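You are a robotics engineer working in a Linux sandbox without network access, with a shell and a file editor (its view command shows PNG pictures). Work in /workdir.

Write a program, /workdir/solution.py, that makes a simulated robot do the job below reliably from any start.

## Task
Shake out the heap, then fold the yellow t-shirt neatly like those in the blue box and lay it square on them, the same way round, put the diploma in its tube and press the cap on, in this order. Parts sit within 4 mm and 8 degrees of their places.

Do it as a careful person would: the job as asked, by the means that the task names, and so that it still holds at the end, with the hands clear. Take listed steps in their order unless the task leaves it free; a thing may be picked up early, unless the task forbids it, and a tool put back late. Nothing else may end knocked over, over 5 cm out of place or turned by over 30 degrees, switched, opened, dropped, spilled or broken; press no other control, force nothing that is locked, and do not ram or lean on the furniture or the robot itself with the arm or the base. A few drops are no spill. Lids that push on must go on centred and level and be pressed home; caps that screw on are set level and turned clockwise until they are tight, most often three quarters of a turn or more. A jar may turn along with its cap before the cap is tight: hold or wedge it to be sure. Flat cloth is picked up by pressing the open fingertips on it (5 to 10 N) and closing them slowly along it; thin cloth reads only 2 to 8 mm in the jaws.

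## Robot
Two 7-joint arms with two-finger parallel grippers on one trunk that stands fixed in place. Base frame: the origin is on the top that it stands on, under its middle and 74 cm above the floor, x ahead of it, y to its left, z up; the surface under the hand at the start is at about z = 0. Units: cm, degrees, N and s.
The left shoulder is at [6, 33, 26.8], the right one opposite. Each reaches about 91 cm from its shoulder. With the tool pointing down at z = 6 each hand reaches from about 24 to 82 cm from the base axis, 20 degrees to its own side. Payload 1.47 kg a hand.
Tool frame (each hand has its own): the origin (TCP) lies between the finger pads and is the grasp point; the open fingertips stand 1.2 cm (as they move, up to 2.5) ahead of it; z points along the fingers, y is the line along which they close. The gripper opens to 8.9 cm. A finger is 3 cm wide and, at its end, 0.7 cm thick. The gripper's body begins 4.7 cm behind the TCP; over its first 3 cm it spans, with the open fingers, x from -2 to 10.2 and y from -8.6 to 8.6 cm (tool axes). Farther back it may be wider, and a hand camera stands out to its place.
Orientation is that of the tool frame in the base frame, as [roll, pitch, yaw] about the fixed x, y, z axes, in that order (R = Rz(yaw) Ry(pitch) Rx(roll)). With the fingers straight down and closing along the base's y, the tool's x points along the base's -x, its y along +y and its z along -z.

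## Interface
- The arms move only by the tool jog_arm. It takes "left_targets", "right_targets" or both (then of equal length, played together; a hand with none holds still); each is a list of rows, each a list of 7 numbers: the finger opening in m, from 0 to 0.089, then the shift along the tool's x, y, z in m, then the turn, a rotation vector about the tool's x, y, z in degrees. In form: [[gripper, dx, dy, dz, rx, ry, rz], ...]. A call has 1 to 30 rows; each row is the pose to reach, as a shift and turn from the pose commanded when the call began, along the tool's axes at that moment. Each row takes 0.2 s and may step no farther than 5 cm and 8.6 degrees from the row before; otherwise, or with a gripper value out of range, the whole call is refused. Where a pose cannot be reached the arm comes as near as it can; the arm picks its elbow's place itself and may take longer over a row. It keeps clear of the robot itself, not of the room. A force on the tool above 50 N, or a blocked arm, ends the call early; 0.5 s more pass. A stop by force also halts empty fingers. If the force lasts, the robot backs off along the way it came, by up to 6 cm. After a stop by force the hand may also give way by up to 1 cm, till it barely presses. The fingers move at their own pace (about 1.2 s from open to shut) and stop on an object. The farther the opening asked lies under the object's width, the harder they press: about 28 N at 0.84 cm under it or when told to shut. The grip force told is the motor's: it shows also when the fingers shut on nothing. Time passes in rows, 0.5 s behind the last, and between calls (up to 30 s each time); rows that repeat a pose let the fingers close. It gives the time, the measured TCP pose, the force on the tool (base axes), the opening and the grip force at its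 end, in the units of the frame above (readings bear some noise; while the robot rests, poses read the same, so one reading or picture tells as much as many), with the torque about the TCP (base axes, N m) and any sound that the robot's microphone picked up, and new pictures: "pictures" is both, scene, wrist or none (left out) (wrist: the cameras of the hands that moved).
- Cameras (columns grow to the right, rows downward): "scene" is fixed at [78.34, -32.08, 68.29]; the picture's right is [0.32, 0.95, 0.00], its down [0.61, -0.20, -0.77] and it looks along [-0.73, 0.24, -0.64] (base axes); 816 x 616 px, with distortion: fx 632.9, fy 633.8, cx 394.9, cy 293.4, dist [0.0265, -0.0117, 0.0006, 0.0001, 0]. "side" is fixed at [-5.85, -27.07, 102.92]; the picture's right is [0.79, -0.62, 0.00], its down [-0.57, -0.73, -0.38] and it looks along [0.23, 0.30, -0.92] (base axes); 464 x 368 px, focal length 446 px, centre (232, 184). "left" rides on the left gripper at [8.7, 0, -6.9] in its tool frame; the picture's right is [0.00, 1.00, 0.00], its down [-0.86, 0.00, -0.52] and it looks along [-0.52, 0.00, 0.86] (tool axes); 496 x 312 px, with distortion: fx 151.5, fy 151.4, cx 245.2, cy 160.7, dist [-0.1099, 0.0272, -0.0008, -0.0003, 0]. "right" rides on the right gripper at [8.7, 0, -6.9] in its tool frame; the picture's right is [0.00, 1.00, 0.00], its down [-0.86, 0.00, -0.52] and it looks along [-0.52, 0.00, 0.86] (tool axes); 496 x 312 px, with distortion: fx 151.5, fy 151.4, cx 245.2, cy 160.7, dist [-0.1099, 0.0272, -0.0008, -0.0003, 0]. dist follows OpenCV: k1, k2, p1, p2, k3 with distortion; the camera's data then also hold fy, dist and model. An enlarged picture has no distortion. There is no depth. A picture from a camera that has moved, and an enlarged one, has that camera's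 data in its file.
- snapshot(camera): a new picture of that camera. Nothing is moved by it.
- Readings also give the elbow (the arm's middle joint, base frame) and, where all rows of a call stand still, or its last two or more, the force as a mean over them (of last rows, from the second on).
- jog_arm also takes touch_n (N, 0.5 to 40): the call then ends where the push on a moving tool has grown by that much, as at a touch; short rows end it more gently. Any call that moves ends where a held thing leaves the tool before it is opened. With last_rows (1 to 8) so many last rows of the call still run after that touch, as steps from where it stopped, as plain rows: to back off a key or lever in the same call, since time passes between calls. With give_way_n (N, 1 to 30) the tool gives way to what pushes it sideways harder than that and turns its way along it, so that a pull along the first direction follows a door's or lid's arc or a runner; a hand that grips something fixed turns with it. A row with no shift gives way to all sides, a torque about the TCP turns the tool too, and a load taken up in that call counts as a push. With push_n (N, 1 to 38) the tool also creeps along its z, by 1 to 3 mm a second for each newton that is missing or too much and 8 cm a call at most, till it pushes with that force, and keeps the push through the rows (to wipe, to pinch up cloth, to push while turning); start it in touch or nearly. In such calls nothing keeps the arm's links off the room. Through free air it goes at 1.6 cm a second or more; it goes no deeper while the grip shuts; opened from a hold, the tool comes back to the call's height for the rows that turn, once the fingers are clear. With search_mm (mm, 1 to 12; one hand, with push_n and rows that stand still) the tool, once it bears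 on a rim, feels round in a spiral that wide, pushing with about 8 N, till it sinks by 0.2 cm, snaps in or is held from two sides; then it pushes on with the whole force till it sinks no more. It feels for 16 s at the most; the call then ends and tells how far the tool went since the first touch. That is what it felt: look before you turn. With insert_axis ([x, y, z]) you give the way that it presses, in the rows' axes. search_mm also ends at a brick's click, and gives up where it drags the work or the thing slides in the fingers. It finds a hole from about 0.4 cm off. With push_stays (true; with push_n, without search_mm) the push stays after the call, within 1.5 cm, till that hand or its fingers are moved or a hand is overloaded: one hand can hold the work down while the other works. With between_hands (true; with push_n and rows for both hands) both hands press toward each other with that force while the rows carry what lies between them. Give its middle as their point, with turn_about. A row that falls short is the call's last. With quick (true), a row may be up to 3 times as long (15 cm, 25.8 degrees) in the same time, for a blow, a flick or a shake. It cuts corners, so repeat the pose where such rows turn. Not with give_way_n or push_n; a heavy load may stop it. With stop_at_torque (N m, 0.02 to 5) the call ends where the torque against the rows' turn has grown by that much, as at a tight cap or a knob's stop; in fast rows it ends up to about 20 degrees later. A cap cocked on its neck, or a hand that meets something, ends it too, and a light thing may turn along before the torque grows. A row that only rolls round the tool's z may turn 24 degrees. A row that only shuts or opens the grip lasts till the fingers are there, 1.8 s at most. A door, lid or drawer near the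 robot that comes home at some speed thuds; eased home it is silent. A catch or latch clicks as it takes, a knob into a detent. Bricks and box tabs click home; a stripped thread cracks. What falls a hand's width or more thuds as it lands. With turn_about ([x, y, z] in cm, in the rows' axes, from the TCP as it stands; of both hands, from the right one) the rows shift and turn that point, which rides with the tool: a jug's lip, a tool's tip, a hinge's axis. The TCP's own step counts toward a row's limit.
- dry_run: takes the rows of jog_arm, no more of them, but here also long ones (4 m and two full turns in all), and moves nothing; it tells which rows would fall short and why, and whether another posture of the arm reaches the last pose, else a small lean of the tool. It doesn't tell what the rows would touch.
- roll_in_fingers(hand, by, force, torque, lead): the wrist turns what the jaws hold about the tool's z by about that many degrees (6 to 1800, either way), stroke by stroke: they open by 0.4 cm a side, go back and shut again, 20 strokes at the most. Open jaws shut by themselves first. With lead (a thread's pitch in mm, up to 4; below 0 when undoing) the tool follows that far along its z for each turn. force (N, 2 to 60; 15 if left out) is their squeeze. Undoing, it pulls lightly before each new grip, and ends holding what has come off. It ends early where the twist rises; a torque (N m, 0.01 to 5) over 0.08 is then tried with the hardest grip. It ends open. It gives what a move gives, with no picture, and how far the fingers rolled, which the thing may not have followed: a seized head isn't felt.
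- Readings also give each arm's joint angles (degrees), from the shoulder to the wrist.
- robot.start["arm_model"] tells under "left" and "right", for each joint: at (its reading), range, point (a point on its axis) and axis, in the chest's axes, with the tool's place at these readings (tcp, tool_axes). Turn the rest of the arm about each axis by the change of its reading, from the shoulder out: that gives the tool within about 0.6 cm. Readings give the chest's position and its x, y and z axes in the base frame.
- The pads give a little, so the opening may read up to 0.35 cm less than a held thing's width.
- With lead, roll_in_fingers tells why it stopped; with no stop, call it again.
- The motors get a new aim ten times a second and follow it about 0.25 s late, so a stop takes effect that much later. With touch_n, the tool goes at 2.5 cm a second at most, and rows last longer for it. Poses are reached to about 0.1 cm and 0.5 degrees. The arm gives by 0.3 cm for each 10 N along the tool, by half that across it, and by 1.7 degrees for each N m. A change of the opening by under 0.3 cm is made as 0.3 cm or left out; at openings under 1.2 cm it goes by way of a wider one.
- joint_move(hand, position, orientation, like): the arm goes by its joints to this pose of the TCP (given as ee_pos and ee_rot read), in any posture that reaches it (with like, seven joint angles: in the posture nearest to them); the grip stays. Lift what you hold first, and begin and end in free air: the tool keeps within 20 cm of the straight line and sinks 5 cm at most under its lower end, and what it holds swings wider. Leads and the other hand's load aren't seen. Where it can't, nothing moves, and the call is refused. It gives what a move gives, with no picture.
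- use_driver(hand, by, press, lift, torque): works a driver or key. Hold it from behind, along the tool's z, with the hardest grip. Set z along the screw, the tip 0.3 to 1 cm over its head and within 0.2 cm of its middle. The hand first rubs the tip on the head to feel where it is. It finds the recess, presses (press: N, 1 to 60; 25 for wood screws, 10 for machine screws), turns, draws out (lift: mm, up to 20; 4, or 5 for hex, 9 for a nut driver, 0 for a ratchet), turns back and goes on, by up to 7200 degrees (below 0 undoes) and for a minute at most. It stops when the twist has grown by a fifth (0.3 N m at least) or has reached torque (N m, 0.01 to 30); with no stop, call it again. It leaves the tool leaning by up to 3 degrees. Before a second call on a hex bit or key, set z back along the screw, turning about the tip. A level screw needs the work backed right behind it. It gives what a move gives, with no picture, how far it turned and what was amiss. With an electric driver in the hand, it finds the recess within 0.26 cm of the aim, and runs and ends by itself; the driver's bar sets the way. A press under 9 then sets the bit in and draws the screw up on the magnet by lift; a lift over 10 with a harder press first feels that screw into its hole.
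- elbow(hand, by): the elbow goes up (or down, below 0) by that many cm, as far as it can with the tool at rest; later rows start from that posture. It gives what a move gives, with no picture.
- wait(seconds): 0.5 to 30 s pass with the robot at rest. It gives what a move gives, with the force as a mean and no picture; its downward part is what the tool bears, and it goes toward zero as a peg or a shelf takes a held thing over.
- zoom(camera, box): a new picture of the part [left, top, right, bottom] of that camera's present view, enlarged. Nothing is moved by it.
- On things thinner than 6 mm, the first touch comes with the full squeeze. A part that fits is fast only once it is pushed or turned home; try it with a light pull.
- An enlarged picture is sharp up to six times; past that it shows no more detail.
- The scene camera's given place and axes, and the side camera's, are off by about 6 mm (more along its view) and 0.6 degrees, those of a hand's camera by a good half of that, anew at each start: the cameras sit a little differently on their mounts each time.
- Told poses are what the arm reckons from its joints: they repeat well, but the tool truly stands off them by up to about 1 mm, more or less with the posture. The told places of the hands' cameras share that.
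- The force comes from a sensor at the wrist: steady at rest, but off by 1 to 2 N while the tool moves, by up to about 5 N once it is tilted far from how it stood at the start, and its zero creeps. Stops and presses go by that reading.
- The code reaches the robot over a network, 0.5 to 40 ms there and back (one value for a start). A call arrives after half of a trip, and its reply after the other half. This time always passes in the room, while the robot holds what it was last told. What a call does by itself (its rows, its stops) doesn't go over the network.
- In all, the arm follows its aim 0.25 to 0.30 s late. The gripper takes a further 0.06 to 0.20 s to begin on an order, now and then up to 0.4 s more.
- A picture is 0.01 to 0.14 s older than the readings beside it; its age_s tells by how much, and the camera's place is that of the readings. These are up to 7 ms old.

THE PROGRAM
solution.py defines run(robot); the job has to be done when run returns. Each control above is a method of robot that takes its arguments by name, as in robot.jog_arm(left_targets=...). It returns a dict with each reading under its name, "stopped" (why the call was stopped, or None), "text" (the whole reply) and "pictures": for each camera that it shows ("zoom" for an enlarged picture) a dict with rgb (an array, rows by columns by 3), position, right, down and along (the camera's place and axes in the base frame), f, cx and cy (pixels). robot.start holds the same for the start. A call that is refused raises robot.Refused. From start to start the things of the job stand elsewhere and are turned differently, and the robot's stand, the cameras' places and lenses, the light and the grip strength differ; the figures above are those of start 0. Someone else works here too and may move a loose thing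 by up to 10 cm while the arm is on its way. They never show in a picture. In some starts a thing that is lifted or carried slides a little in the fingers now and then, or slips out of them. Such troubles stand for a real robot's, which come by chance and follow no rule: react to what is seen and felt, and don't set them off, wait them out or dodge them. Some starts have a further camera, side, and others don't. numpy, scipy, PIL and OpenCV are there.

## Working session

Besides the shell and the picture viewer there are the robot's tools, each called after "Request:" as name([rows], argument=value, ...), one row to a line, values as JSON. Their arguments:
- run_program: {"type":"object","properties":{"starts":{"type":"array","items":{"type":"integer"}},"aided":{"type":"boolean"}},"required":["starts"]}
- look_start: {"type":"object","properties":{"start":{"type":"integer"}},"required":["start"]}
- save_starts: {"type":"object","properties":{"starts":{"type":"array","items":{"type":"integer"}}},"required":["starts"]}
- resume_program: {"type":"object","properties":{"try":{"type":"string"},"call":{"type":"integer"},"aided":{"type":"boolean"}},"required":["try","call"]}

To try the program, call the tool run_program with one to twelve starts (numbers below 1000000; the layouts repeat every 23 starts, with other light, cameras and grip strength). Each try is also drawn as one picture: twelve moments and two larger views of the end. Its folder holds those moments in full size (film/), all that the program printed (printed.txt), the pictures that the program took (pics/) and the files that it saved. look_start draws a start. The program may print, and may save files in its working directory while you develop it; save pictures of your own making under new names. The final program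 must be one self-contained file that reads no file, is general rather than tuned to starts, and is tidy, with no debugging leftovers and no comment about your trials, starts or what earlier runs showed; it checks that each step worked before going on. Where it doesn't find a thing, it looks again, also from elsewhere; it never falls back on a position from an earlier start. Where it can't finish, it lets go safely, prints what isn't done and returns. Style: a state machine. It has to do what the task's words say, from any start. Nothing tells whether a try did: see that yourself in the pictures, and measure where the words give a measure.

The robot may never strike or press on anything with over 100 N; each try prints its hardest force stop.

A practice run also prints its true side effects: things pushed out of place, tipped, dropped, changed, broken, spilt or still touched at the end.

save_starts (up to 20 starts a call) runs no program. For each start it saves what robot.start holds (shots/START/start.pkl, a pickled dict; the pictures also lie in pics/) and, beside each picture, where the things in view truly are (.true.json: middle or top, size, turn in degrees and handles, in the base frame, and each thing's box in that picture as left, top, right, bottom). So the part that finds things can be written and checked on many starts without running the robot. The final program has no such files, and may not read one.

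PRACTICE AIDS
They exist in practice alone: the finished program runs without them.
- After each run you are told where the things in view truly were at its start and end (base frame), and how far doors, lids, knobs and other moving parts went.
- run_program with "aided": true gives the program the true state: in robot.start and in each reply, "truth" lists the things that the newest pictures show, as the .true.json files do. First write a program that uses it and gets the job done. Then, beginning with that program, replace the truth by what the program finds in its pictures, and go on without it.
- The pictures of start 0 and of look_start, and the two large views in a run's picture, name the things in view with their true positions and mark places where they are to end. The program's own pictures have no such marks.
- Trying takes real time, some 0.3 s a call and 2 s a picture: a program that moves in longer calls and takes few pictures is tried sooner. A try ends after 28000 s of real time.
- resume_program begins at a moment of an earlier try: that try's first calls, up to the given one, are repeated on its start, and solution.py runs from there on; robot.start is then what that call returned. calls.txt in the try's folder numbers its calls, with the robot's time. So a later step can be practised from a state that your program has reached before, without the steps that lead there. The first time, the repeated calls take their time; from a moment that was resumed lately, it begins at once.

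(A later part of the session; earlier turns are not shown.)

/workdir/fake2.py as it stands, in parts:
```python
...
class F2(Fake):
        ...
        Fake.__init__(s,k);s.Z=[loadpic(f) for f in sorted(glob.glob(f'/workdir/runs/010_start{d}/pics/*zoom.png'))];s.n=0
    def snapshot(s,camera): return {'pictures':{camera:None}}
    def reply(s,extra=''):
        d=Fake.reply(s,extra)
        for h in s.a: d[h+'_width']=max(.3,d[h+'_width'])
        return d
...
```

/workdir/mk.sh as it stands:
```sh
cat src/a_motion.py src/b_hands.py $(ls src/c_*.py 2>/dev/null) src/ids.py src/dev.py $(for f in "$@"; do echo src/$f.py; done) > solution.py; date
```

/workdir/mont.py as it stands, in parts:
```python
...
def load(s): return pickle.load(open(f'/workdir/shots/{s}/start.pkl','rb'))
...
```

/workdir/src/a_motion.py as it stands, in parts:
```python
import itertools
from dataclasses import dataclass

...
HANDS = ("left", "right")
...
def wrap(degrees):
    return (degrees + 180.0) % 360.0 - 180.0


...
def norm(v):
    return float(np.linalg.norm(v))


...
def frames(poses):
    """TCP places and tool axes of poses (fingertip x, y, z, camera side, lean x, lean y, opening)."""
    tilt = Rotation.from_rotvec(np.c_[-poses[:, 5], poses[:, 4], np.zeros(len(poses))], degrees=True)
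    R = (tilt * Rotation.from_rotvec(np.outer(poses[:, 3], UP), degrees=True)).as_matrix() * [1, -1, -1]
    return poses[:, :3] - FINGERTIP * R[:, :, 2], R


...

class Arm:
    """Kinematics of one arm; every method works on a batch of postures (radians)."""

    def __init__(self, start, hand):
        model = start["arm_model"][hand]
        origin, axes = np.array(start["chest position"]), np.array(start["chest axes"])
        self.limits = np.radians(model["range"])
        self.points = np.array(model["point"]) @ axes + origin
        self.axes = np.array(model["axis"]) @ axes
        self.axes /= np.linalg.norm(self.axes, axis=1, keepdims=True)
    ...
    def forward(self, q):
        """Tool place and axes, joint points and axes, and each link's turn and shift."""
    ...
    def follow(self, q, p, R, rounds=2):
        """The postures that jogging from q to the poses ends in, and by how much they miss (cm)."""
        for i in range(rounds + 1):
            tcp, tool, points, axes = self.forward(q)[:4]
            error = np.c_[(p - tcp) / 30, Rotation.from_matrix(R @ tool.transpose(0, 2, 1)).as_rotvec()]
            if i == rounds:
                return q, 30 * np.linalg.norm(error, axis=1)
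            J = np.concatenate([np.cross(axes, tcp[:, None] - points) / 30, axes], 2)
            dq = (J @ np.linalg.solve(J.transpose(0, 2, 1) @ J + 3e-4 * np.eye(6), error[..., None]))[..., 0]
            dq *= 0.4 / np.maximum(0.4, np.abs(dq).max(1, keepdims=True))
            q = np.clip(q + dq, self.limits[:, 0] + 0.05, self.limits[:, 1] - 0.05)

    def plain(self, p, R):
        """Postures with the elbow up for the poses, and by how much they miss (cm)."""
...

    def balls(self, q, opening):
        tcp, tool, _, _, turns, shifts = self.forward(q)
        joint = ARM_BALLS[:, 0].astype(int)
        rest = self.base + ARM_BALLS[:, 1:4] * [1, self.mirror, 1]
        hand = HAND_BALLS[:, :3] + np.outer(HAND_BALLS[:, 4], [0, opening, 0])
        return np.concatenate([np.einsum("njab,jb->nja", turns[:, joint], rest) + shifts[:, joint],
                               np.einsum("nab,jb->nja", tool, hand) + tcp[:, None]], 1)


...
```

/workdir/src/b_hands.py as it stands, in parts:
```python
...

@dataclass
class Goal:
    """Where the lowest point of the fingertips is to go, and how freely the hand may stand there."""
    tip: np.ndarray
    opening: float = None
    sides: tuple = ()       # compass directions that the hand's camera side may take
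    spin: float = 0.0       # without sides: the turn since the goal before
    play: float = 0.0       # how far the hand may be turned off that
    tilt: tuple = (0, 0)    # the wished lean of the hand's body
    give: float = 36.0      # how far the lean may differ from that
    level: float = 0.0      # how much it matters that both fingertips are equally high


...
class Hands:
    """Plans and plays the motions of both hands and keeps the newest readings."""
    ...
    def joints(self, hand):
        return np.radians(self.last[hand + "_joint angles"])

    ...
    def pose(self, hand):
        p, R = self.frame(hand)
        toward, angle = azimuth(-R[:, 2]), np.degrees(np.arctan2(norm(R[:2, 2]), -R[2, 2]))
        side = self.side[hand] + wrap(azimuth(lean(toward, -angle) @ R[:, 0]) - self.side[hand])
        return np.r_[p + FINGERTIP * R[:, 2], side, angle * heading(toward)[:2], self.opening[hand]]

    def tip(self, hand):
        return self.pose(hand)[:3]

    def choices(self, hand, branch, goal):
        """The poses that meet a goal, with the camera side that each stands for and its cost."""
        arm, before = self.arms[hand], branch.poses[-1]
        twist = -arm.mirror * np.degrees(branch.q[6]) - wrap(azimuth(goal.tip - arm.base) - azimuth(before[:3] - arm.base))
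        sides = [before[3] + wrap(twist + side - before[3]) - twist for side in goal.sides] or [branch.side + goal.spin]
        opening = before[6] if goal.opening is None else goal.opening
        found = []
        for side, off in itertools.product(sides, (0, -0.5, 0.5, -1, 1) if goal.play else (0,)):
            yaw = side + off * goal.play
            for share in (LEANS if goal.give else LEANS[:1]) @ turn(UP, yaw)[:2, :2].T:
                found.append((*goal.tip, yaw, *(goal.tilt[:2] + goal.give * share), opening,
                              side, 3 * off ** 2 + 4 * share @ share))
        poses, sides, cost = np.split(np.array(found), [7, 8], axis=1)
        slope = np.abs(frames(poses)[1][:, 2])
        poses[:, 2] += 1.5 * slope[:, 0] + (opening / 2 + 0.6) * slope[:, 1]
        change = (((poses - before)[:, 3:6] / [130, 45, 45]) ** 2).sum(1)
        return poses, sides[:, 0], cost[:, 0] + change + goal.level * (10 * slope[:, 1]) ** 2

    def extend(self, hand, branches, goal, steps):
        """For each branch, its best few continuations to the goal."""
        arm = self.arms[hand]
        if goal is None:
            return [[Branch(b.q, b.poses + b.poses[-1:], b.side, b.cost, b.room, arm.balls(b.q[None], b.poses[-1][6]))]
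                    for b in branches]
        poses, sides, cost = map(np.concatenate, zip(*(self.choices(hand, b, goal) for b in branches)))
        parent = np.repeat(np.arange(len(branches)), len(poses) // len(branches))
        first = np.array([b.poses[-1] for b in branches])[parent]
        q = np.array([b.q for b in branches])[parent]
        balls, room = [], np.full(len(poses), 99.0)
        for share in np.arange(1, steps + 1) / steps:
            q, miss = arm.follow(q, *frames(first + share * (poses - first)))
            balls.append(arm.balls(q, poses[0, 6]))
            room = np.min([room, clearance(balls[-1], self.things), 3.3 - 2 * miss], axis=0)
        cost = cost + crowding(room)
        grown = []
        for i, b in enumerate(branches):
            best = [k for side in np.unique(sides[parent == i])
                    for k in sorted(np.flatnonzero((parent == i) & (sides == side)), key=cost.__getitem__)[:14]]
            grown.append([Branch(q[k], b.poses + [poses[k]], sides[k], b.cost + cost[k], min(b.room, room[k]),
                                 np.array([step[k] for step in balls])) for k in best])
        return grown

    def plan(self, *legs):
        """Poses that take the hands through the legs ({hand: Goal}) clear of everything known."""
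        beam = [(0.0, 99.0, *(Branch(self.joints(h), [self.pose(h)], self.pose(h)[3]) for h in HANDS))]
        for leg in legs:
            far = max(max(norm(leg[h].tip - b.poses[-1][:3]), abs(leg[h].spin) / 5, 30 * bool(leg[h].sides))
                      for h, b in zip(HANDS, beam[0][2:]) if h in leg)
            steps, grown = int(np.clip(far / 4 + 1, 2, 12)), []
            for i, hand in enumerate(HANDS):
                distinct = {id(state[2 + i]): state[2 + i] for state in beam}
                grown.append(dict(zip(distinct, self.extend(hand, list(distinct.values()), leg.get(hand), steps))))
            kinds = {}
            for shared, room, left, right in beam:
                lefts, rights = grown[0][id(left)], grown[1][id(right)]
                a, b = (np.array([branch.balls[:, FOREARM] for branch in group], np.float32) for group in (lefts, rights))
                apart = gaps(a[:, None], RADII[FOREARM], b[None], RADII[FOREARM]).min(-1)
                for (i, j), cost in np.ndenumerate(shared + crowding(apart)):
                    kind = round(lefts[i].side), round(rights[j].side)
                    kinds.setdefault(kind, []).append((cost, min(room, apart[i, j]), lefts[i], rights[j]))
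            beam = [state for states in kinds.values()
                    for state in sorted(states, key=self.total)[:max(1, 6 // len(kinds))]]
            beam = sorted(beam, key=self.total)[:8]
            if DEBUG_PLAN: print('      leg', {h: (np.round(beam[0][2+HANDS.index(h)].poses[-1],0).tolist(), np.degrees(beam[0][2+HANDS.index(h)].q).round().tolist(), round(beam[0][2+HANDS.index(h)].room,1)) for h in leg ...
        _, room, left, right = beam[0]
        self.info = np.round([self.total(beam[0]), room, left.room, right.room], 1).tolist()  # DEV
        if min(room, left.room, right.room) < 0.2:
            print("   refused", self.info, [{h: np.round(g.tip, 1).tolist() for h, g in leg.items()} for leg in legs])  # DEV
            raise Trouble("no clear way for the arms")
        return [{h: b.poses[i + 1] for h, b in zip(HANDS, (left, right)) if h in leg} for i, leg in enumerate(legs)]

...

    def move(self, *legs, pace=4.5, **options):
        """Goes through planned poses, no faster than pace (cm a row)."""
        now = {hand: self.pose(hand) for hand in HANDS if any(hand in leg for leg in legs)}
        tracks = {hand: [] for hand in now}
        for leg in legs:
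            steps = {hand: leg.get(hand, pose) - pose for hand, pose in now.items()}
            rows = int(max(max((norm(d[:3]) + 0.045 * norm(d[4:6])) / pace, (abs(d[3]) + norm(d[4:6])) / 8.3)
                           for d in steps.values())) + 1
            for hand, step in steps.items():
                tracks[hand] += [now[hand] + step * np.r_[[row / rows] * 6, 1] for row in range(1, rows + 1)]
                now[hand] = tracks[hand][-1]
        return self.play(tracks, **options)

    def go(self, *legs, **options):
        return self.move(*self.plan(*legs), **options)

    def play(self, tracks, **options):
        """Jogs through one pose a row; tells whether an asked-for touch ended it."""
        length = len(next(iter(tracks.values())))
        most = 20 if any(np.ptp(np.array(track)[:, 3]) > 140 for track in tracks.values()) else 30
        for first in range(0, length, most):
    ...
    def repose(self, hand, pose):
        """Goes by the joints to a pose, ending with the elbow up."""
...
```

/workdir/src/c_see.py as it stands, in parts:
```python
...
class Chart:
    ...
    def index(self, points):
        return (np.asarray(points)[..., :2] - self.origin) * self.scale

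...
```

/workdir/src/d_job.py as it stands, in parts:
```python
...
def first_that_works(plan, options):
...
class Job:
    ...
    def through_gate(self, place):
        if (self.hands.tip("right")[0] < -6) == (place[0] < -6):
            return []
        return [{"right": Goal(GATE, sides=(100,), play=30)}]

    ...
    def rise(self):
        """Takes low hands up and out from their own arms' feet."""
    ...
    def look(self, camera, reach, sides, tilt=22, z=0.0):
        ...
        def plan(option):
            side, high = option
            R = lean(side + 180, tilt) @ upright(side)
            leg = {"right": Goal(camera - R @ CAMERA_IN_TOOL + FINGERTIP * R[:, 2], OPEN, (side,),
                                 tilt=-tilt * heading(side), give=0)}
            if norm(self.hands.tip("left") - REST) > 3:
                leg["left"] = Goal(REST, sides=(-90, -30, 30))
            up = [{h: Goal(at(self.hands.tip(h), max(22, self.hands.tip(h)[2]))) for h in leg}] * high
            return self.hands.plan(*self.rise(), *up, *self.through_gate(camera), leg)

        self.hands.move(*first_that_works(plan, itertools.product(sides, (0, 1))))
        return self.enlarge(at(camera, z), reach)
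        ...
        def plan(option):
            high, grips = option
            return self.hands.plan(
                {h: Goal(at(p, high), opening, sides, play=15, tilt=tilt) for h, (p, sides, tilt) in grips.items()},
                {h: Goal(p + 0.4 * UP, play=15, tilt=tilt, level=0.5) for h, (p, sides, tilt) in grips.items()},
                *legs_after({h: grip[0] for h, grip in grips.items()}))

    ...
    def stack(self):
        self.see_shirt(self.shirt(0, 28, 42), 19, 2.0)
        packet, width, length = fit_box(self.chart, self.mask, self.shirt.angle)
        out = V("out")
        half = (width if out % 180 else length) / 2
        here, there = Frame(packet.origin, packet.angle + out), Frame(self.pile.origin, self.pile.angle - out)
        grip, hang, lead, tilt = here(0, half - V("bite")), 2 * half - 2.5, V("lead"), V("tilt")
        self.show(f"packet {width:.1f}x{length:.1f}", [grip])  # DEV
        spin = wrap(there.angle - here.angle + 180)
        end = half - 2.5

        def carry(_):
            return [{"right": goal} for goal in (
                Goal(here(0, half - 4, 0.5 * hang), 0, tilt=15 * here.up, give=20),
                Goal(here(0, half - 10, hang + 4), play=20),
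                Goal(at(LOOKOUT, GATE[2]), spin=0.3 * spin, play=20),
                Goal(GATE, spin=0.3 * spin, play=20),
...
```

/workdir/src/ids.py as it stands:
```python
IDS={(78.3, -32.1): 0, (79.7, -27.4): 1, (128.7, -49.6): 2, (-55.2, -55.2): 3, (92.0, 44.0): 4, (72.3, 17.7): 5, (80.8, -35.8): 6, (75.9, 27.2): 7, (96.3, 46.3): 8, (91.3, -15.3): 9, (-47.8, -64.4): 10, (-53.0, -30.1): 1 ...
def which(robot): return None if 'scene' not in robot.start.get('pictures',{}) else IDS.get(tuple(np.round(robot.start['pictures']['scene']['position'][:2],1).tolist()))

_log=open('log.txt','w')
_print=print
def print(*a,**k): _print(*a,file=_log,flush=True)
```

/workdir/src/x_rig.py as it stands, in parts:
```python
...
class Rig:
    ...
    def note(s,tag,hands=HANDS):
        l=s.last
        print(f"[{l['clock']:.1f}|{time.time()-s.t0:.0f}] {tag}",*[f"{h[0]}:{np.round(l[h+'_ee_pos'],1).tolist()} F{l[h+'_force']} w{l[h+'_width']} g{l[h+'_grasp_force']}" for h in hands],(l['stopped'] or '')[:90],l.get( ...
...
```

```bash
cd /workdir && DP=1 python fake2.py 1f | sed 's/np.float64//g; s/\.0,/,/g; s/\.0\]/]/g; s/, /,/g' | sed -n '/SHOW top/,$p' | cut -c1-230; DP=1 python fake2.py 0 | sed 's/np.float64//g; s/\.0,/,/g; s/\.0\]/]/g; s/, /,/g' | tail -15 | cut -c1-150
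```

```text
   SHOW top 0.07 627 up
      leg {'left': ([30,6,13,-71,0,0,4],[23,-17,25,146,9,50,-30],(3.3)),'right': ([24,-18,13,45,0,0,4],[33,-48,8,167,7,60,-10],(3.3))} 4.8
      leg {'left': ([30,6,0,-71,0,0,4],[20,4,27,152,-5,24,-19],(3.3)),'right': ([24,-18,0,45,0,0,4],[33,-19,10,177,9,23,-10],(3.3))} 4.8
      leg {'left': ([30,6,16,-71,0,0,0],[20,-21,27,143,11,56,-32],(3.3)),'right': ([24,-18,16,44,0,0,0],[32,-50,7,164,6,67,-10],(3.3))} 4.8
      leg {'left': ([30,4,42,-72,0,0,0],[19,-17,25,97,7,99,-28],(3.3)),'right': ([24,-19,42,44,0,0,0],[30,-42,4,116,3,106,-10],(3.3))} 2.8
      leg {'left': ([30,2,42,-102,0,0,0],[23,-13,24,94,6,98,-55],(3.3)),'right': ([11,-17,42,14,0,0,0],[21,-59,16,119,15,118,23],(3.3))} 2.8
      leg {'left': ([32,-10,42,-132,0,0,0],[32,13,34,67,-7,102,-68],(3.3)),'right': ([6,-17,42,-16,0,0,0],[9,-67,19,117,22,127,47],(3.3))} 2.8
      leg {'left': ([29,-28,39,-162,-12,17,0],[45,23,39,67,-23,76,-82],(3.3)),'right': ([3,-21,39,-46,3,10,0],[-0,-75,22,120,17,137,63],(3.3))} 2.8
[62.1|4] pinch l:[29.8,6.4,0.4] [-71,0,0] F[20,4,27,152,-5,24,-19] w4.00 r:[23.7,-18.1,0.4] [45,0,0] F[33,-19,10,177,9,23,-10] w4.00 [1.7,2.8,3.3,3.3]  
[63.4|4] pinch l:[29.8,6.4,0.4] [-71,0,0] F[20,4,27,152,-5,24,-19] w0.30 r:[23.7,-18.1,0.4] [45,0,0] F[33,-19,10,177,9,23,-10] w0.30   
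[65.9|4] hold_up l:[29.6,3.8,42] [-72,0,0] F[19,-17,25,97,7,99,-28] w0.30 r:[23.6,-18.7,42] [44,0,0] F[30,-42,4,116,3,106,-10] w0.30   
      leg {'left': ([31,8,42,-72,-0,0,0],[17,-22,20,101,7,99,-35],(3.3)),'right': ([22,-23,42,44,-0,-0,0],[30,-48,1,118,1,109,-13],(3.3))} 7.2
[66.6|4] hold_up l:[29.8,4.6,42] [-72,0,0] F[18,-18,24,98,7,99,-30] w0.30 MISS3.5 r:[23.4,-19.5,42] [44,0,0] F[30,-43,4,116,3,107,-10] w0.30 MISS3.5 [0,7.2,3.3,3.3]  
      leg {'left': ([29,1,42,-102,0,0,0],[24,-13,25,93,6,98,-53],(3.3)),'right': ([12,-16,42,14,0,0,0],[21,-56,17,118,16,116,24],(3.3))} 3.2
      leg {'left': ([30,-11,42,-132,0,0,0],[32,12,35,69,-7,102,-67],(3.3)),'right': ([7,-17,42,-16,0,0,0],[10,-65,19,117,21,125,47],(3.3))} 2.9
      leg {'left': ([27,-27,39,-162,3,10,0],[59,46,37,23,-23,106,-86],(2.9)),'right': ([4,-21,39,-46,3,10,0],[0,-74,22,121,16,134,63],(3.3))} 2.8
      leg {'left': ([27,-27,33,-162,4,14,0],[30,34,58,68,-22,78,-81],(2.6)),'right': ([4,-21,33,-46,4,14,0],[2,-80,28,131,18,132,63],(3.3))} 2.8
      leg {'left': ([29,-22,29,-162,5,19,0],[3,21,69,97,-9,59,-91],(2.6)),'right': ([6,-15,29,-46,5,19,0],[-4,-77,41,131,27,127,66],(3.3))} 2.8
      leg {'left': ([33,-8,17,-162,6,24,0],[-51,15,102,134,10,35,-119],(2.6)),'right': ([10,-2,16,-46,6,-12,0],[-4,-90,55,153,71,107,69],(3.3))} 2.8
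      leg {'left': ([36,5,4,-147,24,26,0],[-36,29,62,135,11,42,-131],(2.6)),'right': ([13,12,4,-31,39,10,0],[-62,-61,110,102,70,106,57],(-0.5))} 1.6
      leg {'left': ([37,9,2,-162,40,13,0],[-23,42,49,114,-3,68,-133],(2.5)),'right': ([14,15,2,-31,43,38,0],[-92,-79,125,47,65,129,82],(-0.5))} 1.6
      leg {'left': ([38,10,6,-162,21,17,0],[-41,21,65,135,7,49,-143],(2.5)),'right': ([14,17,6,-31,15,38,0],[-76,-75,113,54,54,121,85],(-0.5))} 1.6
   refused [145.8,1.6,2.5,-0.5] [{'left': [28.8,0.6,42],'right': [11.8,-16.3,42]},{'left': [30.3,-10.5,42],'right': [7.2,-16.7,42]},{'left': [27.5,-27.4,39],'right': [4.3,-21.1,39]},{'left': [27.5,-27.4,33],'right': [4.3,-21.1,33]
EXC Trouble('no clear way for the arms') [('spread',905),('plan',310)]
Trouble('no clear way for the arms')
      leg {'right': ([21,-4,21,164,0,0,6],[37,-30,22,142,12,67,-112],(3.3))} 17.7
      leg {'right': ([21,-4,0,164,0,0,6],[31,-1,31,158,1,23,-102],(3.3))} 17.7
      leg {'right': ([22,-2,10,164,-4,-14,0],[40,-25,26,164,29,27,-124],(3.3))} 17.7
      leg {'right': ([23,4,23,164,0,0,0],[29,-15,33,126,9,67,-107],(3.3))} 15.7
      leg {'right': ([24,-4,33,123,0,0,0],[21,-31,27,121,13,87,-79],(3.3))} 15.7
      leg {'right': ([4,-14,33,82,0,0,0],[24,-73,26,135,27,114,-38],(3.3))} 15.7
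      leg {'right': ([-23,-11,30,27,7,-14,0],[16,-110,24,128,77,142,50],(2.8))} 15.7
      leg {'right': ([-30,1,25,27,0,0,0],[1,-98,41,98,92,139,60],(2.8))} 15.7
      leg {'right': ([-28,-2,21,27,4,-8,0],[11,-113,42,120,96,135,59],(2.8))} 15.7
      leg {'right': ([-25,-9,14,27,17,5,0],[23,-113,55,142,100,141,53],(1.7))} 15.7
      leg {'right': ([-20,-19,6,27,0,-0,0],[64,-113,73,155,88,122,66],(-4.1))} 15.7
      leg {'right': ([-19,-20,12,27,1,-1,4],[62,-112,61,153,75,121,63],(-4.1))} 15.7
   refused [420.7,15.7,99,-4.1] [{'right': [21.2,-3.8,21]},{'right': [21.2,-3.8,0.4]},{'right': [21.7,-1.9,9.4]},{'right': [23.4,3.9,22.8]},{'right': 
EXC Trouble('no clear way for the arms') [('stack',962),('pinch',787),('first_that_works',664)]
Trouble('no clear way for the arms')
```

```bash
cd /workdir && grep -n "elbow" src/e*.py src/lib*.py src/x*.py | head; ls runs | tr '\n' ' '; echo; head -c 1500 runs/009_start0/calls.txt; echo; grep -l "elbow" runs/*/calls.txt | head; ls runs/009_start0 runs/001_start0
```

```text
003_start9 004_start4 005_start0 005_start4 005_start5 005_start7 006_start0 006_start1 006_start4 006_start5 006_start7 007_start5 008_start0 008_start1 008_start2 008_start4 009_start1 010_start0 010_start1 010_start10 010_start11 010_start13 010_start14 010_start17 010_start2 010_start21 010_start3 010_start6 010_start8 
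head: cannot open 'runs/009_start0/calls.txt' for reading: No such file or directory
ls: cannot access 'runs/009_start0': No such file or directory
ls: cannot access 'runs/001_start0': No such file or directory
```

```bash
cd /workdir && head -c 900 runs/009_start1/calls.txt; echo; ls runs/009_start1; cut -c1-200 runs/003_start9/printed.txt | head -20; python - <<'E'
import json,glob
f=sorted(glob.glob('runs/009_start1/pics/*.json'))[-1];print(open(f).read()[:600])
E
```

```text
1 4.3 s joint_move
2 8.7 s joint_move
3 11.0 s jog_arm
4 14.0 s jog_arm
5 16.8 s jog_arm
6 19.5 s jog_arm
7 19.5 s snapshot
8 19.5 s snapshot
9 23.7 s jog_arm
10 25.9 s jog_arm
11 27.8 s jog_arm
12 27.8 s snapshot
13 27.8 s snapshot
14 33.6 s jog_arm
15 35.7 s jog_arm
16 38.7 s jog_arm
17 40.8 s jog_arm
18 40.8 s snapshot
19 40.8 s snapshot
20 46.5 s jog_arm
21 51.4 s jog_arm
22 52.8 s jog_arm
23 56.9 s jog_arm
24 56.9 s snapshot
25 56.9 s zoom
26 56.9 s snapshot
27 61.9 s jog_arm
28 64.2 s jog_arm
29 67.0 s jog_arm
30 68.8 s jog_arm
31 70.2 s jog_arm
32 71.5 s jog_arm
33 74.2 s jog_arm
34 74.2 s snapshot
35 74.2 s zoom
36 74.3 s snapshot
37 79.2 s jog_arm
38 81.7 s jog_arm
39 84.0 s jog_arm
40 86.2 s jog_arm
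41 87.6 s jog_arm
42 88.9 s jog_arm

calls.txt
film
film.png
log.txt
pics
printed.txt
solution.py
{"position": [79.68, -27.36, 67.83], "right": [0.2359, 0.9718, 0.0], "down": [0.6206, -0.1506, -0.7695], "along": [-0.7478, 0.1815, -0.6386], "f": 636.9, "cx": 394.9, "cy": 293.4, "fy": 637.9, "dist": [0.0265, -0.0117, 0.0006, 0.0001, 0], "model": "radial", "age_s": 0.027}cut: runs/003_start9/printed.txt: No such file or directory
```

View /workdir/runs/009_start1/film.png

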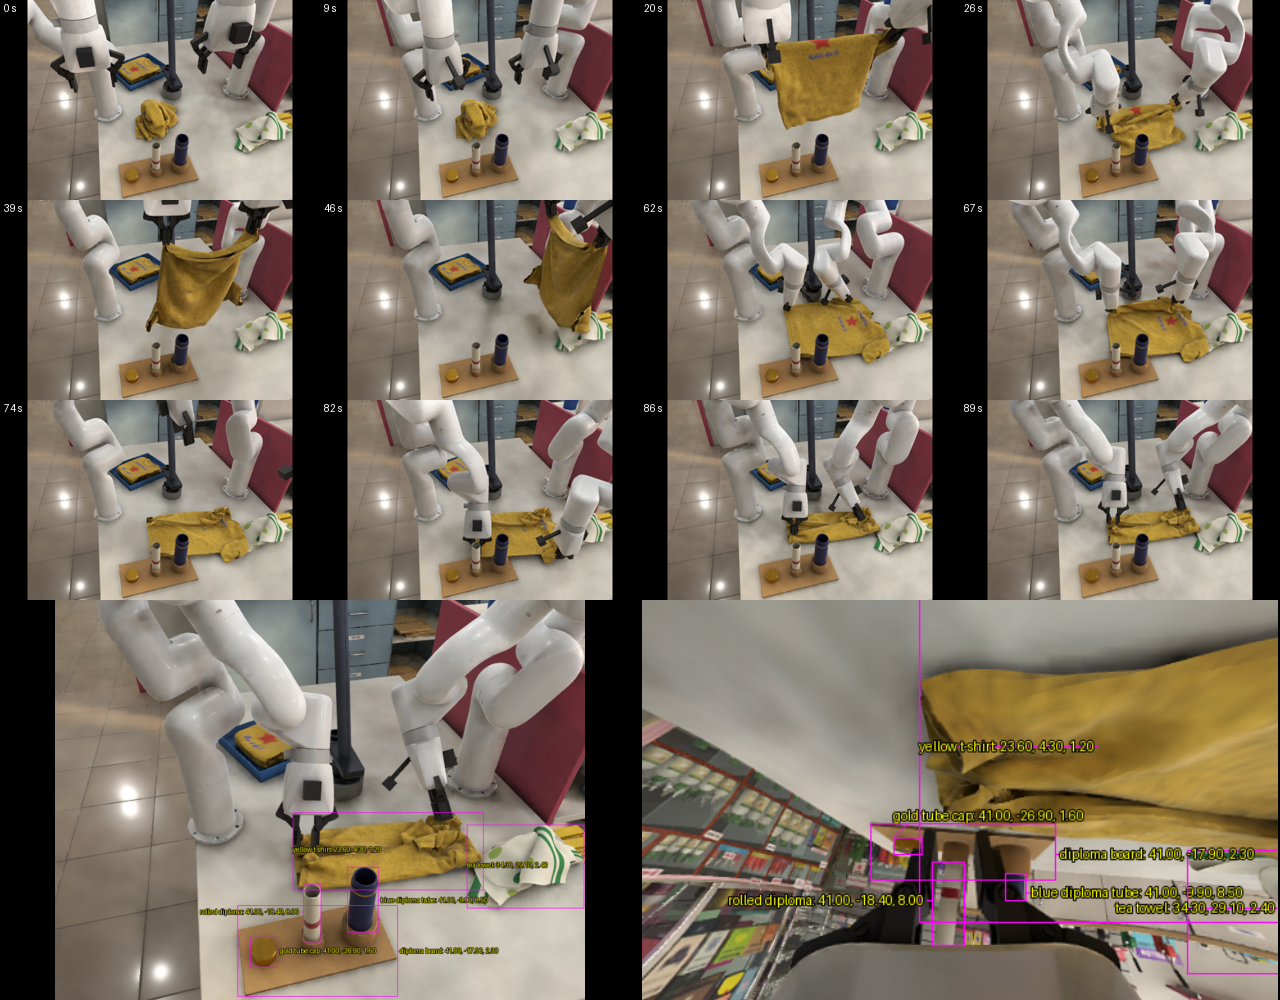

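```bash
cd /workdir && cat > src/e8.py <<'E'
def run(robot):
    g=Hands(robot)
    g.repose('left',np.array([44,22,28,-30,0,0,3]));g.repose('right',np.array([30,-20,32,30,0,0,8.9]))
    def go(h,*poses):
        q=g.joints(h)[None];p=g.pose(h)
        for t in poses:
            t=np.array(t,float)
            for s in np.linspace(0,1,9)[1:]: q,_=g.arms[h].follow(q,*frames((p+s*(t-p))[None]))
            p=t
        g.move(*[{h:np.array(t,float)} for t in poses])
        print('   pred',np.degrees(q[0]).round().tolist(),'real',np.round(g.last[h+'_joint angles']).tolist(),g.last[h+'_elbow'])
    def el(h,by=30):
        try: g.last=robot.elbow(hand=h,by=by)
        except Exception as e: print('refused',e);return
        g.note([h]);print('   elbow',np.round(g.last[h+'_joint angles']).tolist(),g.last[h+'_elbow'],'plain',np.degrees(g.arms[h].plain(*frames(g.pose(h)[None]))[0][0]).round().tolist(),g.last['text'][:200].replace('\n','|'))
    go('right',[24,-19,42,44,0,0,3],[4,-21,39,-46,3,10,3]);el('right')
    go('right',[6,-15,29,-46,5,19,3],[12,-2,22,-46,6,-12,3]);el('right')
    go('right',[16,10,12,-46,15,0,3]);el('right');el('right')
    go('right',[24,-4,33,123,0,0,3],[4,-14,33,82,0,0,3]);el('right')
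    go('right',[-23,-11,30,27,0,0,3]);el('right')
    go('right',[-20,-19,14,27,5,-15,3]);el('right')
    go('right',[-23,-11,30,27,0,0,3],[4,-14,33,82,0,0,3],[30,-20,32,30,0,0,3]);g.repose('right',g.pose('right'))
    go('left',[30,4,42,-72,0,0,3],[15,12,10,0,13,-7,3]);el('left')
E
sh mk.sh e8
```

```text
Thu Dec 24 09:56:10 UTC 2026
```

Request:
run_program(starts=[0], aided=true)

```text
start 0: the program ran to its end; ended at 45 s after 20 calls; force stops 0; side effects: none; picture: runs/011_start0/film.png
truly, at the start (base frame, cm): yellow t-shirt middle [17.8, -11.0, 3.2], its own corners (two of the hem, then the upper outer ends) [[9.9, -11.5, 0.2], [17.1, -10.6, 0.1], [22.7, -20.8, 0.1], [12.3, -3.3, 0.1]], the middle of its top edge [26.2, -13.2, 0.5], 20% lying open; rolled diploma middle [41.0, -18.4, 8.0], turned 0.0 degrees; gold tube cap middle [41.0, -26.9, 1.6], turned 0.0 degrees; blue diploma tube middle [41.0, -9.9, 8.5], turned 0.0 degrees; diploma board middle [41.0, -17.9, 2.3], turned 0.0 degrees
truly, at the end (base frame, cm): yellow t-shirt middle [17.8, -11.0, 3.2], its own corners (two of the hem, then the upper outer ends) [[9.9, -11.5, 0.2], [17.1, -10.6, 0.1], [22.7, -20.8, 0.1], [12.3, -3.3, 0.1]], the middle of its top edge [26.2, -13.2, 0.5], 20% lying open; rolled diploma middle [41.0, -18.4, 8.0], turned 0.0 degrees; gold tube cap middle [41.0, -26.9, 1.6], turned 0.0 degrees; tea towel middle [34.2, 29.2, 2.6], its own corners [[36.4, 26.7, 0.2], [31.9, 42.9, 0.0], [39.6, 35.1, 1.2], [39.0, 15.2, 0.1]], 17% lying open; blue diploma tube middle [41.0, -9.9, 8.5], turned 0.0 degrees; diploma board middle [41.0, -17.9, 2.3], turned 0.0 degrees
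```

```bash
cd /workdir && sed 's/\.0,/,/g; s/\.0\]/]/g; s/, /,/g' runs/011_start0/log.txt | cut -c1-260
```

```text
[3.1|2] run l:[44,22,28] [-30,0,0] F[-0.1,-0.1,0] w8.88   
[6.8|5] run r:[30,-20.1,32] [30,0,0] F[0.1,-0.1,0.2] w8.88   
[10.6|10] run r:[4,-21,39.1] [-46,3,10] F[0.4,0,-0.3] w3.00   
   pred [2,-73,22,121,16,135,65] real [1,-74,22,121,16,135,64] [-20.69,-31.61,39.8]
[12.3|12] el r:[4.1,-21,39] [-46,3,10] F[0.6,0.3,0] w3.00   
   elbow [64,-56,10,124,9,121,119] [-4,-51.83,47.5] plain [91,-54,-0,125,4,119,139] clock: 12.3|left_ee_pos: [44.04,21.93,30.39]|left_ee_rot: [-179.9,0,-30]|left_force: [0.1,-0.1,0]|left_torque: [0.04,0,0.01]|left_width: 8.88|left_grasp_force: 0.1|left_joint a
[15.1|16] run r:[11.9,-1.9,22.1] [-46,6,-12] F[-0.2,-0.2,0] w3.00   
   pred [62,-42,9,152,18,61,107] real [61,-42,10,152,19,62,107] [-2.4,-46.2,52.1]
[15.9|17] el r:[11.9,-1.9,22.1] [-46,6,-12] F[-0.3,-0.1,0.1] w3.00   
   elbow [61,-42,10,152,19,62,107] [-2.4,-46.2,52.1] plain [73,-41,-0,152,10,60,114] clock: 15.9|left_ee_pos: [44.04,21.93,30.38]|left_ee_rot: [180,0,-30]|left_force: [0.1,-0.2,0]|left_torque: [0.05,0,0.01]|left_width: 8.88|left_grasp_force: 0.1|left_joint ang
[17.3|19] run r:[16.1,10,11.9] [-46,15,0] F[-0.3,-0.1,0] w3.00   
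   pred [59,5,11,126,16,56,106] real [58,5,12,126,16,56,107] [9.21,-25.8,55.5]
[18.1|20] el r:[16.1,10,12] [-46,15,0] F[0,0.1,-0.3] w3.00   
   elbow [58,5,12,126,16,56,107] [9.1,-25.9,55.51] plain [69,5,1,126,17,56,106] clock: 18.1|left_ee_pos: [44.02,21.94,30.38]|left_ee_rot: [180,0,-30]|left_force: [0.2,-0.1,0]|left_torque: [0.04,0.04,0.01]|left_width: 8.88|left_grasp_force: 0.0|left_joint angle
[19.0|22] el r:[16.1,10,12] [-46,15,0] F[0,0,-0.3] w3.00   
   elbow [58,5,12,126,16,56,107] [9.1,-25.9,55.51] plain [69,5,1,126,17,56,106] clock: 19.0|left_ee_pos: [44.02,21.94,30.38]|left_ee_rot: [180,0,-30]|left_force: [0.2,0,-0.1]|left_torque: [0.02,0.04,0.01]|left_width: 8.88|left_grasp_force: 0.1|left_joint angle
[23.6|26] run r:[23,-2.2,30.2] [101,2,0] F[0,-0.4,0] w3.00   
[25.7|29] run r:[4,-14,32.9] [82,0,0] F[-0.1,0.3,0.1] w3.00   
   pred [61,-60,16,137,14,102,-10] real [64,-60,15,138,13,101,-8] [-5.19,-52.8,46]
[26.6|30] el r:[4.1,-14,32.9] [82,0,0] F[0.1,-0.1,0] w3.00   
   elbow [71,-58,12,138,10,100,-3] [-2.19,-53.58,46.7] plain [96,-56,-0,138,0,98,14] clock: 26.6|left_ee_pos: [44.01,21.91,30.39]|left_ee_rot: [180,0,-30]|left_force: [0,0,0.1]|left_torque: [0.03,0.01,0]|left_width: 8.88|left_grasp_force: 0.0|left_joint angles
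[28.6|32] run r:[-23,-11,29.9] [27,0,0] F[0.1,0.1,-0.1] w3.00   
   pred [52,-61,52,119,46,104,71] real [53,-61,53,119,45,103,71] [-11.91,-49.5,43.91]
[30.4|34] el r:[-23,-11,30] [27,0,0] F[0.2,-0.2,0.2] w3.00   
   elbow [115,-24,22,123,9,80,107] [7.49,-40.81,55.48] plain [143,-23,-0,123,-0,79,116] clock: 30.4|left_ee_pos: [44.01,21.92,30.39]|left_ee_rot: [180,0,-30]|left_force: [0,-0.1,0]|left_torque: [0.04,0,0.01]|left_width: 8.88|left_grasp_force: 0.0|left_joint an
[31.9|36] run r:[-20.1,-19,14.1] [27,5,-15] F[-0.6,-0.2,-0.2] w3.00   
   pred [128,-49,35,166,19,47,117] real [129,-48,35,166,18,47,118] [15.5,-49.59,49.61]
[33.2|37] el r:[-20,-19,14] [27,5,-15] F[-0.4,0.1,0.2] w3.00   
   elbow [153,-41,8,166,-10,45,139] [19.41,-40.72,52.21] plain [159,-41,1,166,-16,47,144] clock: 33.2|left_ee_pos: [44.01,21.92,30.38]|left_ee_rot: [180,0,-30]|left_force: [0.2,-0.1,0]|left_torque: [0.05,0.04,0]|left_width: 8.88|left_grasp_force: 0.0|left_join
[37.5|42] run r:[30.1,-19.9,31.9] [30,0,0] F[0,0,0.7] w3.00   
   pred [129,-81,-36,125,-45,124,63] real [126,-79,-38,126,-44,122,60] [25,-53.8,36.6]
[40.2|46] run r:[30.1,-19.9,31.9] [30,0,0] F[-0.2,0.2,0.4] w3.00   
[44.2|50] run l:[15,12,10] [0,13,-7] F[0.4,0,-0.3] w3.00   
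   pred [25,-34,35,159,27,67,38] real [26,-34,33,160,26,66,39] [-6.6,36,53.6]
[45.1|52] el l:[15,12,10] [0,13,-7] F[0.4,-0.1,-0.2] w3.00   
   elbow [32,-32,27,160,23,65,42] [-5.01,37.1,54.19] plain [60,-29,-0,161,9,61,54] clock: 45.1|left_ee_pos: [15.53,11.73,12.31]|left_ee_rot: [-173,13.1,0.7]|left_force: [0.4,-0.1,-0.2]|left_torque: [0.04,0.08,0.02]|left_width: 3.0|left_grasp_force: 0.0|left_jo
```

```bash
cd /workdir && cat > t.py <<'E'
import pickle
exec(open('src/a_motion.py').read())
st=pickle.load(open('shots/0/start.pkl','rb'))
D=[('right',[1,-74,22,121,16,135,64],[64,-56,10,124,9,121,119]),('right',[61,-42,10,152,19,62,107],[61,-42,10,152,19,62,107]),('right',[64,-60,15,138,13,101,-8],[71,-58,12,138,10,100,-3]),
('right',[53,-61,53,119,45,103,71],[115,-24,22,123,9,80,107]),('right',[129,-48,35,166,18,47,118],[153,-41,8,166,-10,45,139]),('left',[26,-34,33,160,26,66,39],[32,-32,27,160,23,65,42])]
def slope(a,q):
    tcp,tool,points,axes=a.forward(q)[:4]
    J=np.concatenate([np.cross(axes,tcp[:,None]-points)/30,axes],2)[0]
    n=np.linalg.svd(J)[0][:,-1]
    g=np.r_[np.cross(axes[0,:3],points[0,3]-points[0,:3])[:,2],0,0,0,0]@n
    return abs(g),n*np.sign(g),points[0,3]
for h,a,b in D:
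    A=Arm(st,h);print(slope(A,np.radians([a]))[::2],slope(A,np.radians([b]))[::2],norm(np.radians(a)-np.radians(b)))
E
python t.py
```

```text
(np.float64(6.546482107054369), array([-20.87455562, -31.42527814,  39.54896732])) (np.float64(2.454082889569752), array([ -4.21553014, -51.75772415,  47.46524974])) 1.5331105671393186
(np.float64(1.3487457994319692), array([ -2.45527962, -46.26691704,  52.02883333])) (np.float64(1.3487457994319692), array([ -2.45527962, -46.26691704,  52.02883333])) 0.0
(np.float64(4.0093378953557846), array([ -5.24836032, -52.85580418,  45.83614293])) (np.float64(3.0818988377892444), array([ -2.25037959, -53.48915726,  46.67609343])) 0.17189499620207305
(np.float64(12.60851832785429), array([-11.86570299, -49.64381598,  43.76306543])) (np.float64(1.3307939361128578), array([  7.35847042, -40.52115743,  55.54222159])) 1.684129684921575
(np.float64(5.154689125499321), array([ 15.53849009, -49.50032896,  49.59665014])) (np.float64(1.0786870628074616), array([ 19.28543379, -40.51491914,  52.3189115 ])) 0.8870325784936359
(np.float64(3.5325989081058347), array([-6.72419435, 36.08681027, 53.54824947])) (np.float64(2.5626129642401985), array([-5.09124346, 37.179426  , 54.12230724])) 0.17011365283167995
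```

```bash
cd /workdir && python - <<'E'
s=open('src/a_motion.py').read()
s=s.replace("""            J = np.concatenate([np.cross(axes, tcp[:, None] - points) / 30, axes], 2)
""","""            J = jacobian(tcp, points, axes)
""")
s=s.replace('''class Arm:
''','''def jacobian(tcp, points, axes):
    return np.concatenate([np.cross(axes, tcp[:, None] - points) / 30, axes], 2)


class Arm:
''')
s=s.replace('''    def balls(self, q, opening):
''','''    def elbow_up(self, q):
        """One posture after its elbow has gone up with the tool at rest, and how far it rose."""
        q = q[None]
        p, R, before = self.forward(q)[:3]
        for _ in range(10):
            tcp, _, points, axes = self.forward(q)[:4]
            free = np.linalg.svd(jacobian(tcp, points, axes)[0])[0][:, -1]
            slope = np.cross(axes[0, :3], points[0, 3] - points[0, :3])[:, 2] @ free[:3]
            if abs(slope) < 2.5:
                break
            q = self.follow(q + 0.17 * np.sign(slope) * free, p, R)[0]
        return q[0], points[0, 3, 2] - before[0, 3, 2]

    def spare(self, q):
        """How many degrees the postures stay from the joints' limits."""
        return np.degrees(np.abs(q[..., None] - self.limits))[:, [0, 1, 2, 4, 5, 6]].min((1, 2))

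    def balls(self, q, opening):
''')
open('src/a_motion.py','w').write(s)
s=open('src/b_hands.py').read()
s=s.replace('''@dataclass
class Branch:
    """One hand's way so far in a search."""
    q: np.ndarray
    poses: list
''','''@dataclass
class Waypoint:
    pose: np.ndarray
    elbow_first: bool = False


@dataclass
class Branch:
    """One hand's way so far in a search."""
    q: np.ndarray
    way: list
''')
s=s.replace("self.arms[hand], branch.poses[-1]","self.arms[hand], branch.way[-1].pose")
s=s.replace("""            return [[Branch(b.q, b.poses + b.poses[-1:], b.side, b.cost, b.room, arm.balls(b.q[None], b.poses[-1][6]))]
                    for b in branches]
""","""            return [[replace(b, way=b.way + b.way[-1:], balls=arm.balls(b.q[None], b.way[-1].pose[6]))] for b in branches]
        raised = [(q, rise > 2) for q, rise in (arm.elbow_up(b.q) for b in branches)]
        branches = [replace(b, q=q) if sagged else b for b, (q, sagged) in zip(branches, raised)]
""")
s=s.replace("np.array([b.poses[-1] for b in branches])","np.array([b.way[-1].pose for b in branches])")
s=s.replace("3.3 - 2 * miss], axis=0)","3.3 - 2 * miss, arm.spare(q) / 6], axis=0)")
s=s.replace("""            grown.append([Branch(q[k], b.poses + [poses[k]], sides[k], b.cost + cost[k], min(b.room, room[k]),
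                                 np.array([step[k] for step in balls])) for k in best])""","""            grown.append([Branch(q[k], b.way + [Waypoint(poses[k], raised[i][1])], sides[k], b.cost + cost[k],
                                 min(b.room, room[k]), np.array([step[k] for step in balls])) for k in best])""")
s=s.replace("Branch(self.joints(h), [self.pose(h)], self.pose(h)[3])","Branch(self.joints(h), [Waypoint(self.pose(h))], self.pose(h)[3])")
s=s.replace(".poses[-1],0).tolist()",".way[-1].pose,0).tolist()")
s=s.replace("{h: b.poses[i + 1] for","{h: b.way[i + 1] for")
s=s.replace('"""Poses that take the hands','"""Waypoints that take the hands')
a=s.index("    def move(self");b=s.index("    def go(self")
s=s[:a]+'''    def move(self, *legs, pace=4.5, **options):
        """Goes through planned waypoints, no faster than pace (cm a row); tells whether a touch ended it."""
        now = {hand: self.pose(hand) for hand in HANDS if any(hand in leg for leg in legs)}
        tracks = {hand: [] for hand in now}
        for leg in legs:
            for hand in (hand for hand in leg if leg[hand].elbow_first):
                if self.play(tracks, **options):
                    return True
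                tracks = {hand: [] for hand in now}
                self.last = self.robot.elbow(hand=hand, by=30)
                self.note([hand])  # DEV
            steps = {hand: (leg[hand].pose if hand in leg else pose) - pose for hand, pose in now.items()}
            rows = int(max(max((norm(d[:3]) + 0.045 * norm(d[4:6])) / pace, (abs(d[3]) + norm(d[4:6])) / 8.3)
                           for d in steps.values())) + 1
            for hand, step in steps.items():
                tracks[hand] += [now[hand] + step * np.r_[[row / rows] * 6, 1] for row in range(1, rows + 1)]
                now[hand] = tracks[hand][-1]
        return self.play(tracks, **options)

'''+s[b:]
open('src/b_hands.py','w').write(s)
s=open('src/a_motion.py').read().replace("import dataclass","import dataclass, replace");open('src/a_motion.py','w').write(s)
s=open('fake.py').read()
s=s.replace("    def snapshot(s,camera)","    def elbow(s,hand,by):\n        s.q[hand]=s.a[hand].elbow_up(s.q[hand][0])[0][None];s.t+=1.3;return s.reply('ELBOW')\n    def snapshot(s,camera)")
open('fake.py','w').write(s)
s=open('src/d_job.py').read()
s=s.replace("spin = wrap(there.angle - here.angle + 180)","spin = wrap(there.angle - here.angle + 60) + 120")
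s=s.replace('''            side, high = option
''','''            side, high, order = option
''')
s=s.replace('''            return self.hands.plan(*self.rise(), *up, *self.through_gate(camera), leg)

        self.hands.move(*first_that_works(plan, itertools.product(sides, (0, 1))))''','''            legs = [{h: leg[h]} for h in order if h in leg] or [leg]
            return self.hands.plan(*self.rise(), *up, *self.through_gate(camera), *legs)

        crossing = self.hands.tip("left")[0] < self.hands.tip("right")[0] and self.hands.tip("right")[1] > -5
        orders = [HANDS[::-1], HANDS] if crossing else [(), HANDS, HANDS[::-1]]
        self.hands.move(*first_that_works(plan, itertools.product(sides, (0, 1), orders)))''')
open('src/d_job.py','w').write(s)
E
sh mk.sh d_job dev2; python fake2.py 0 1f 2 4f 5 6f 7 9 12 13f 15 16 > /tmp/o.txt; grep -c ELBOW /tmp/o.txt; grep -E '^---|!!|refused|EXC|RESULT' /tmp/o.txt | cut -c1-200
```

```text
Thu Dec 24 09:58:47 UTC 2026
0
--- 0
EXC AttributeError("'Branch' object has no attribute 'poses'") [('survey', 894), ('look', 751), ('first_that_works', 695), ('plan', 747), ('plan', 316), ('<genexpr>', 316)]
--- 1f
EXC AttributeError("'Branch' object has no attribute 'poses'") [('survey', 894), ('look', 751), ('first_that_works', 695), ('plan', 747), ('plan', 316), ('<genexpr>', 316)]
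--- 2
EXC AttributeError("'Branch' object has no attribute 'poses'") [('survey', 894), ('look', 751), ('first_that_works', 695), ('plan', 747), ('plan', 316), ('<genexpr>', 316)]
--- 4f
EXC AttributeError("'Branch' object has no attribute 'poses'") [('survey', 894), ('look', 751), ('first_that_works', 695), ('plan', 747), ('plan', 316), ('<genexpr>', 316)]
--- 5
EXC AttributeError("'Branch' object has no attribute 'poses'") [('survey', 894), ('look', 751), ('first_that_works', 695), ('plan', 747), ('plan', 316), ('<genexpr>', 316)]
--- 6f
EXC AttributeError("'Branch' object has no attribute 'poses'") [('survey', 894), ('look', 751), ('first_that_works', 695), ('plan', 747), ('plan', 316), ('<genexpr>', 316)]
--- 7
EXC AttributeError("'Branch' object has no attribute 'poses'") [('survey', 894), ('look', 751), ('first_that_works', 695), ('plan', 747), ('plan', 316), ('<genexpr>', 316)]
--- 9
EXC AttributeError("'Branch' object has no attribute 'poses'") [('survey', 894), ('look', 751), ('first_that_works', 695), ('plan', 747), ('plan', 316), ('<genexpr>', 316)]
--- 12
EXC AttributeError("'Branch' object has no attribute 'poses'") [('survey', 894), ('look', 751), ('first_that_works', 695), ('plan', 747), ('plan', 316), ('<genexpr>', 316)]
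--- 13f
EXC AttributeError("'Branch' object has no attribute 'poses'") [('survey', 894), ('look', 751), ('first_that_works', 695), ('plan', 747), ('plan', 316), ('<genexpr>', 316)]
--- 15
EXC AttributeError("'Branch' object has no attribute 'poses'") [('survey', 894), ('look', 751), ('first_that_works', 695), ('plan', 747), ('plan', 316), ('<genexpr>', 316)]
--- 16
EXC AttributeError("'Branch' object has no attribute 'poses'") [('survey', 894), ('look', 751), ('first_that_works', 695), ('plan', 747), ('plan', 316), ('<genexpr>', 316)]
```

```bash
cd /workdir && sed -i 's/b\.poses\[-1\]\[:3\]/b.way[-1].pose[:3]/' src/b_hands.py && cat > ft.sh <<'E'
sh mk.sh d_job dev2 >/dev/null
export OMP_NUM_THREADS=1 OPENBLAS_NUM_THREADS=1
python fake2.py 0 1f 2 4f 5 6f > /tmp/o1.txt & python fake2.py 7 9 12 13f 15 16 > /tmp/o2.txt; wait
cat /tmp/o1.txt /tmp/o2.txt > /tmp/o.txt; grep -c ELBOW /tmp/o.txt; grep -E '^---|!!|refused|EXC|RESULT' /tmp/o.txt | sed -E 's/ F\[[^]]*\] w[0-9.]*//g' | cut -c1-170
E
sh ft.sh
```

```text
0
--- 0
EXC IndexError('too many indices for array: array is 1-dimensional, but 2 were indexed') [('shake_out', 908), ('see_shirt', 757), ('look', 751), ('move', 351), ('play', 3
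--- 1f
EXC IndexError('too many indices for array: array is 1-dimensional, but 2 were indexed') [('shake_out', 908), ('see_shirt', 757), ('look', 751), ('move', 351), ('play', 3
--- 2
EXC IndexError('too many indices for array: array is 1-dimensional, but 2 were indexed') [('shake_out', 908), ('see_shirt', 757), ('look', 751), ('move', 351), ('play', 3
--- 4f
EXC IndexError('too many indices for array: array is 1-dimensional, but 2 were indexed') [('shake_out', 908), ('see_shirt', 757), ('look', 751), ('move', 351), ('play', 3
--- 5
EXC IndexError('too many indices for array: array is 1-dimensional, but 2 were indexed') [('shake_out', 908), ('see_shirt', 757), ('look', 751), ('move', 351), ('play', 3
--- 6f
EXC IndexError('too many indices for array: array is 1-dimensional, but 2 were indexed') [('shake_out', 908), ('see_shirt', 757), ('look', 751), ('move', 351), ('play', 3
--- 7
EXC IndexError('too many indices for array: array is 1-dimensional, but 2 were indexed') [('shake_out', 908), ('see_shirt', 757), ('look', 751), ('move', 351), ('play', 3
--- 9
EXC IndexError('too many indices for array: array is 1-dimensional, but 2 were indexed') [('shake_out', 908), ('see_shirt', 757), ('look', 751), ('move', 351), ('play', 3
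--- 12
EXC IndexError('too many indices for array: array is 1-dimensional, but 2 were indexed') [('shake_out', 908), ('see_shirt', 757), ('look', 751), ('move', 351), ('play', 3
--- 13f
EXC IndexError('too many indices for array: array is 1-dimensional, but 2 were indexed') [('shake_out', 908), ('see_shirt', 757), ('look', 751), ('move', 351), ('play', 3
--- 15
EXC IndexError('too many indices for array: array is 1-dimensional, but 2 were indexed') [('shake_out', 908), ('see_shirt', 757), ('look', 751), ('move', 351), ('play', 3
--- 16
EXC IndexError('too many indices for array: array is 1-dimensional, but 2 were indexed') [('shake_out', 908), ('see_shirt', 757), ('look', 751), ('move', 351), ('play', 3
```

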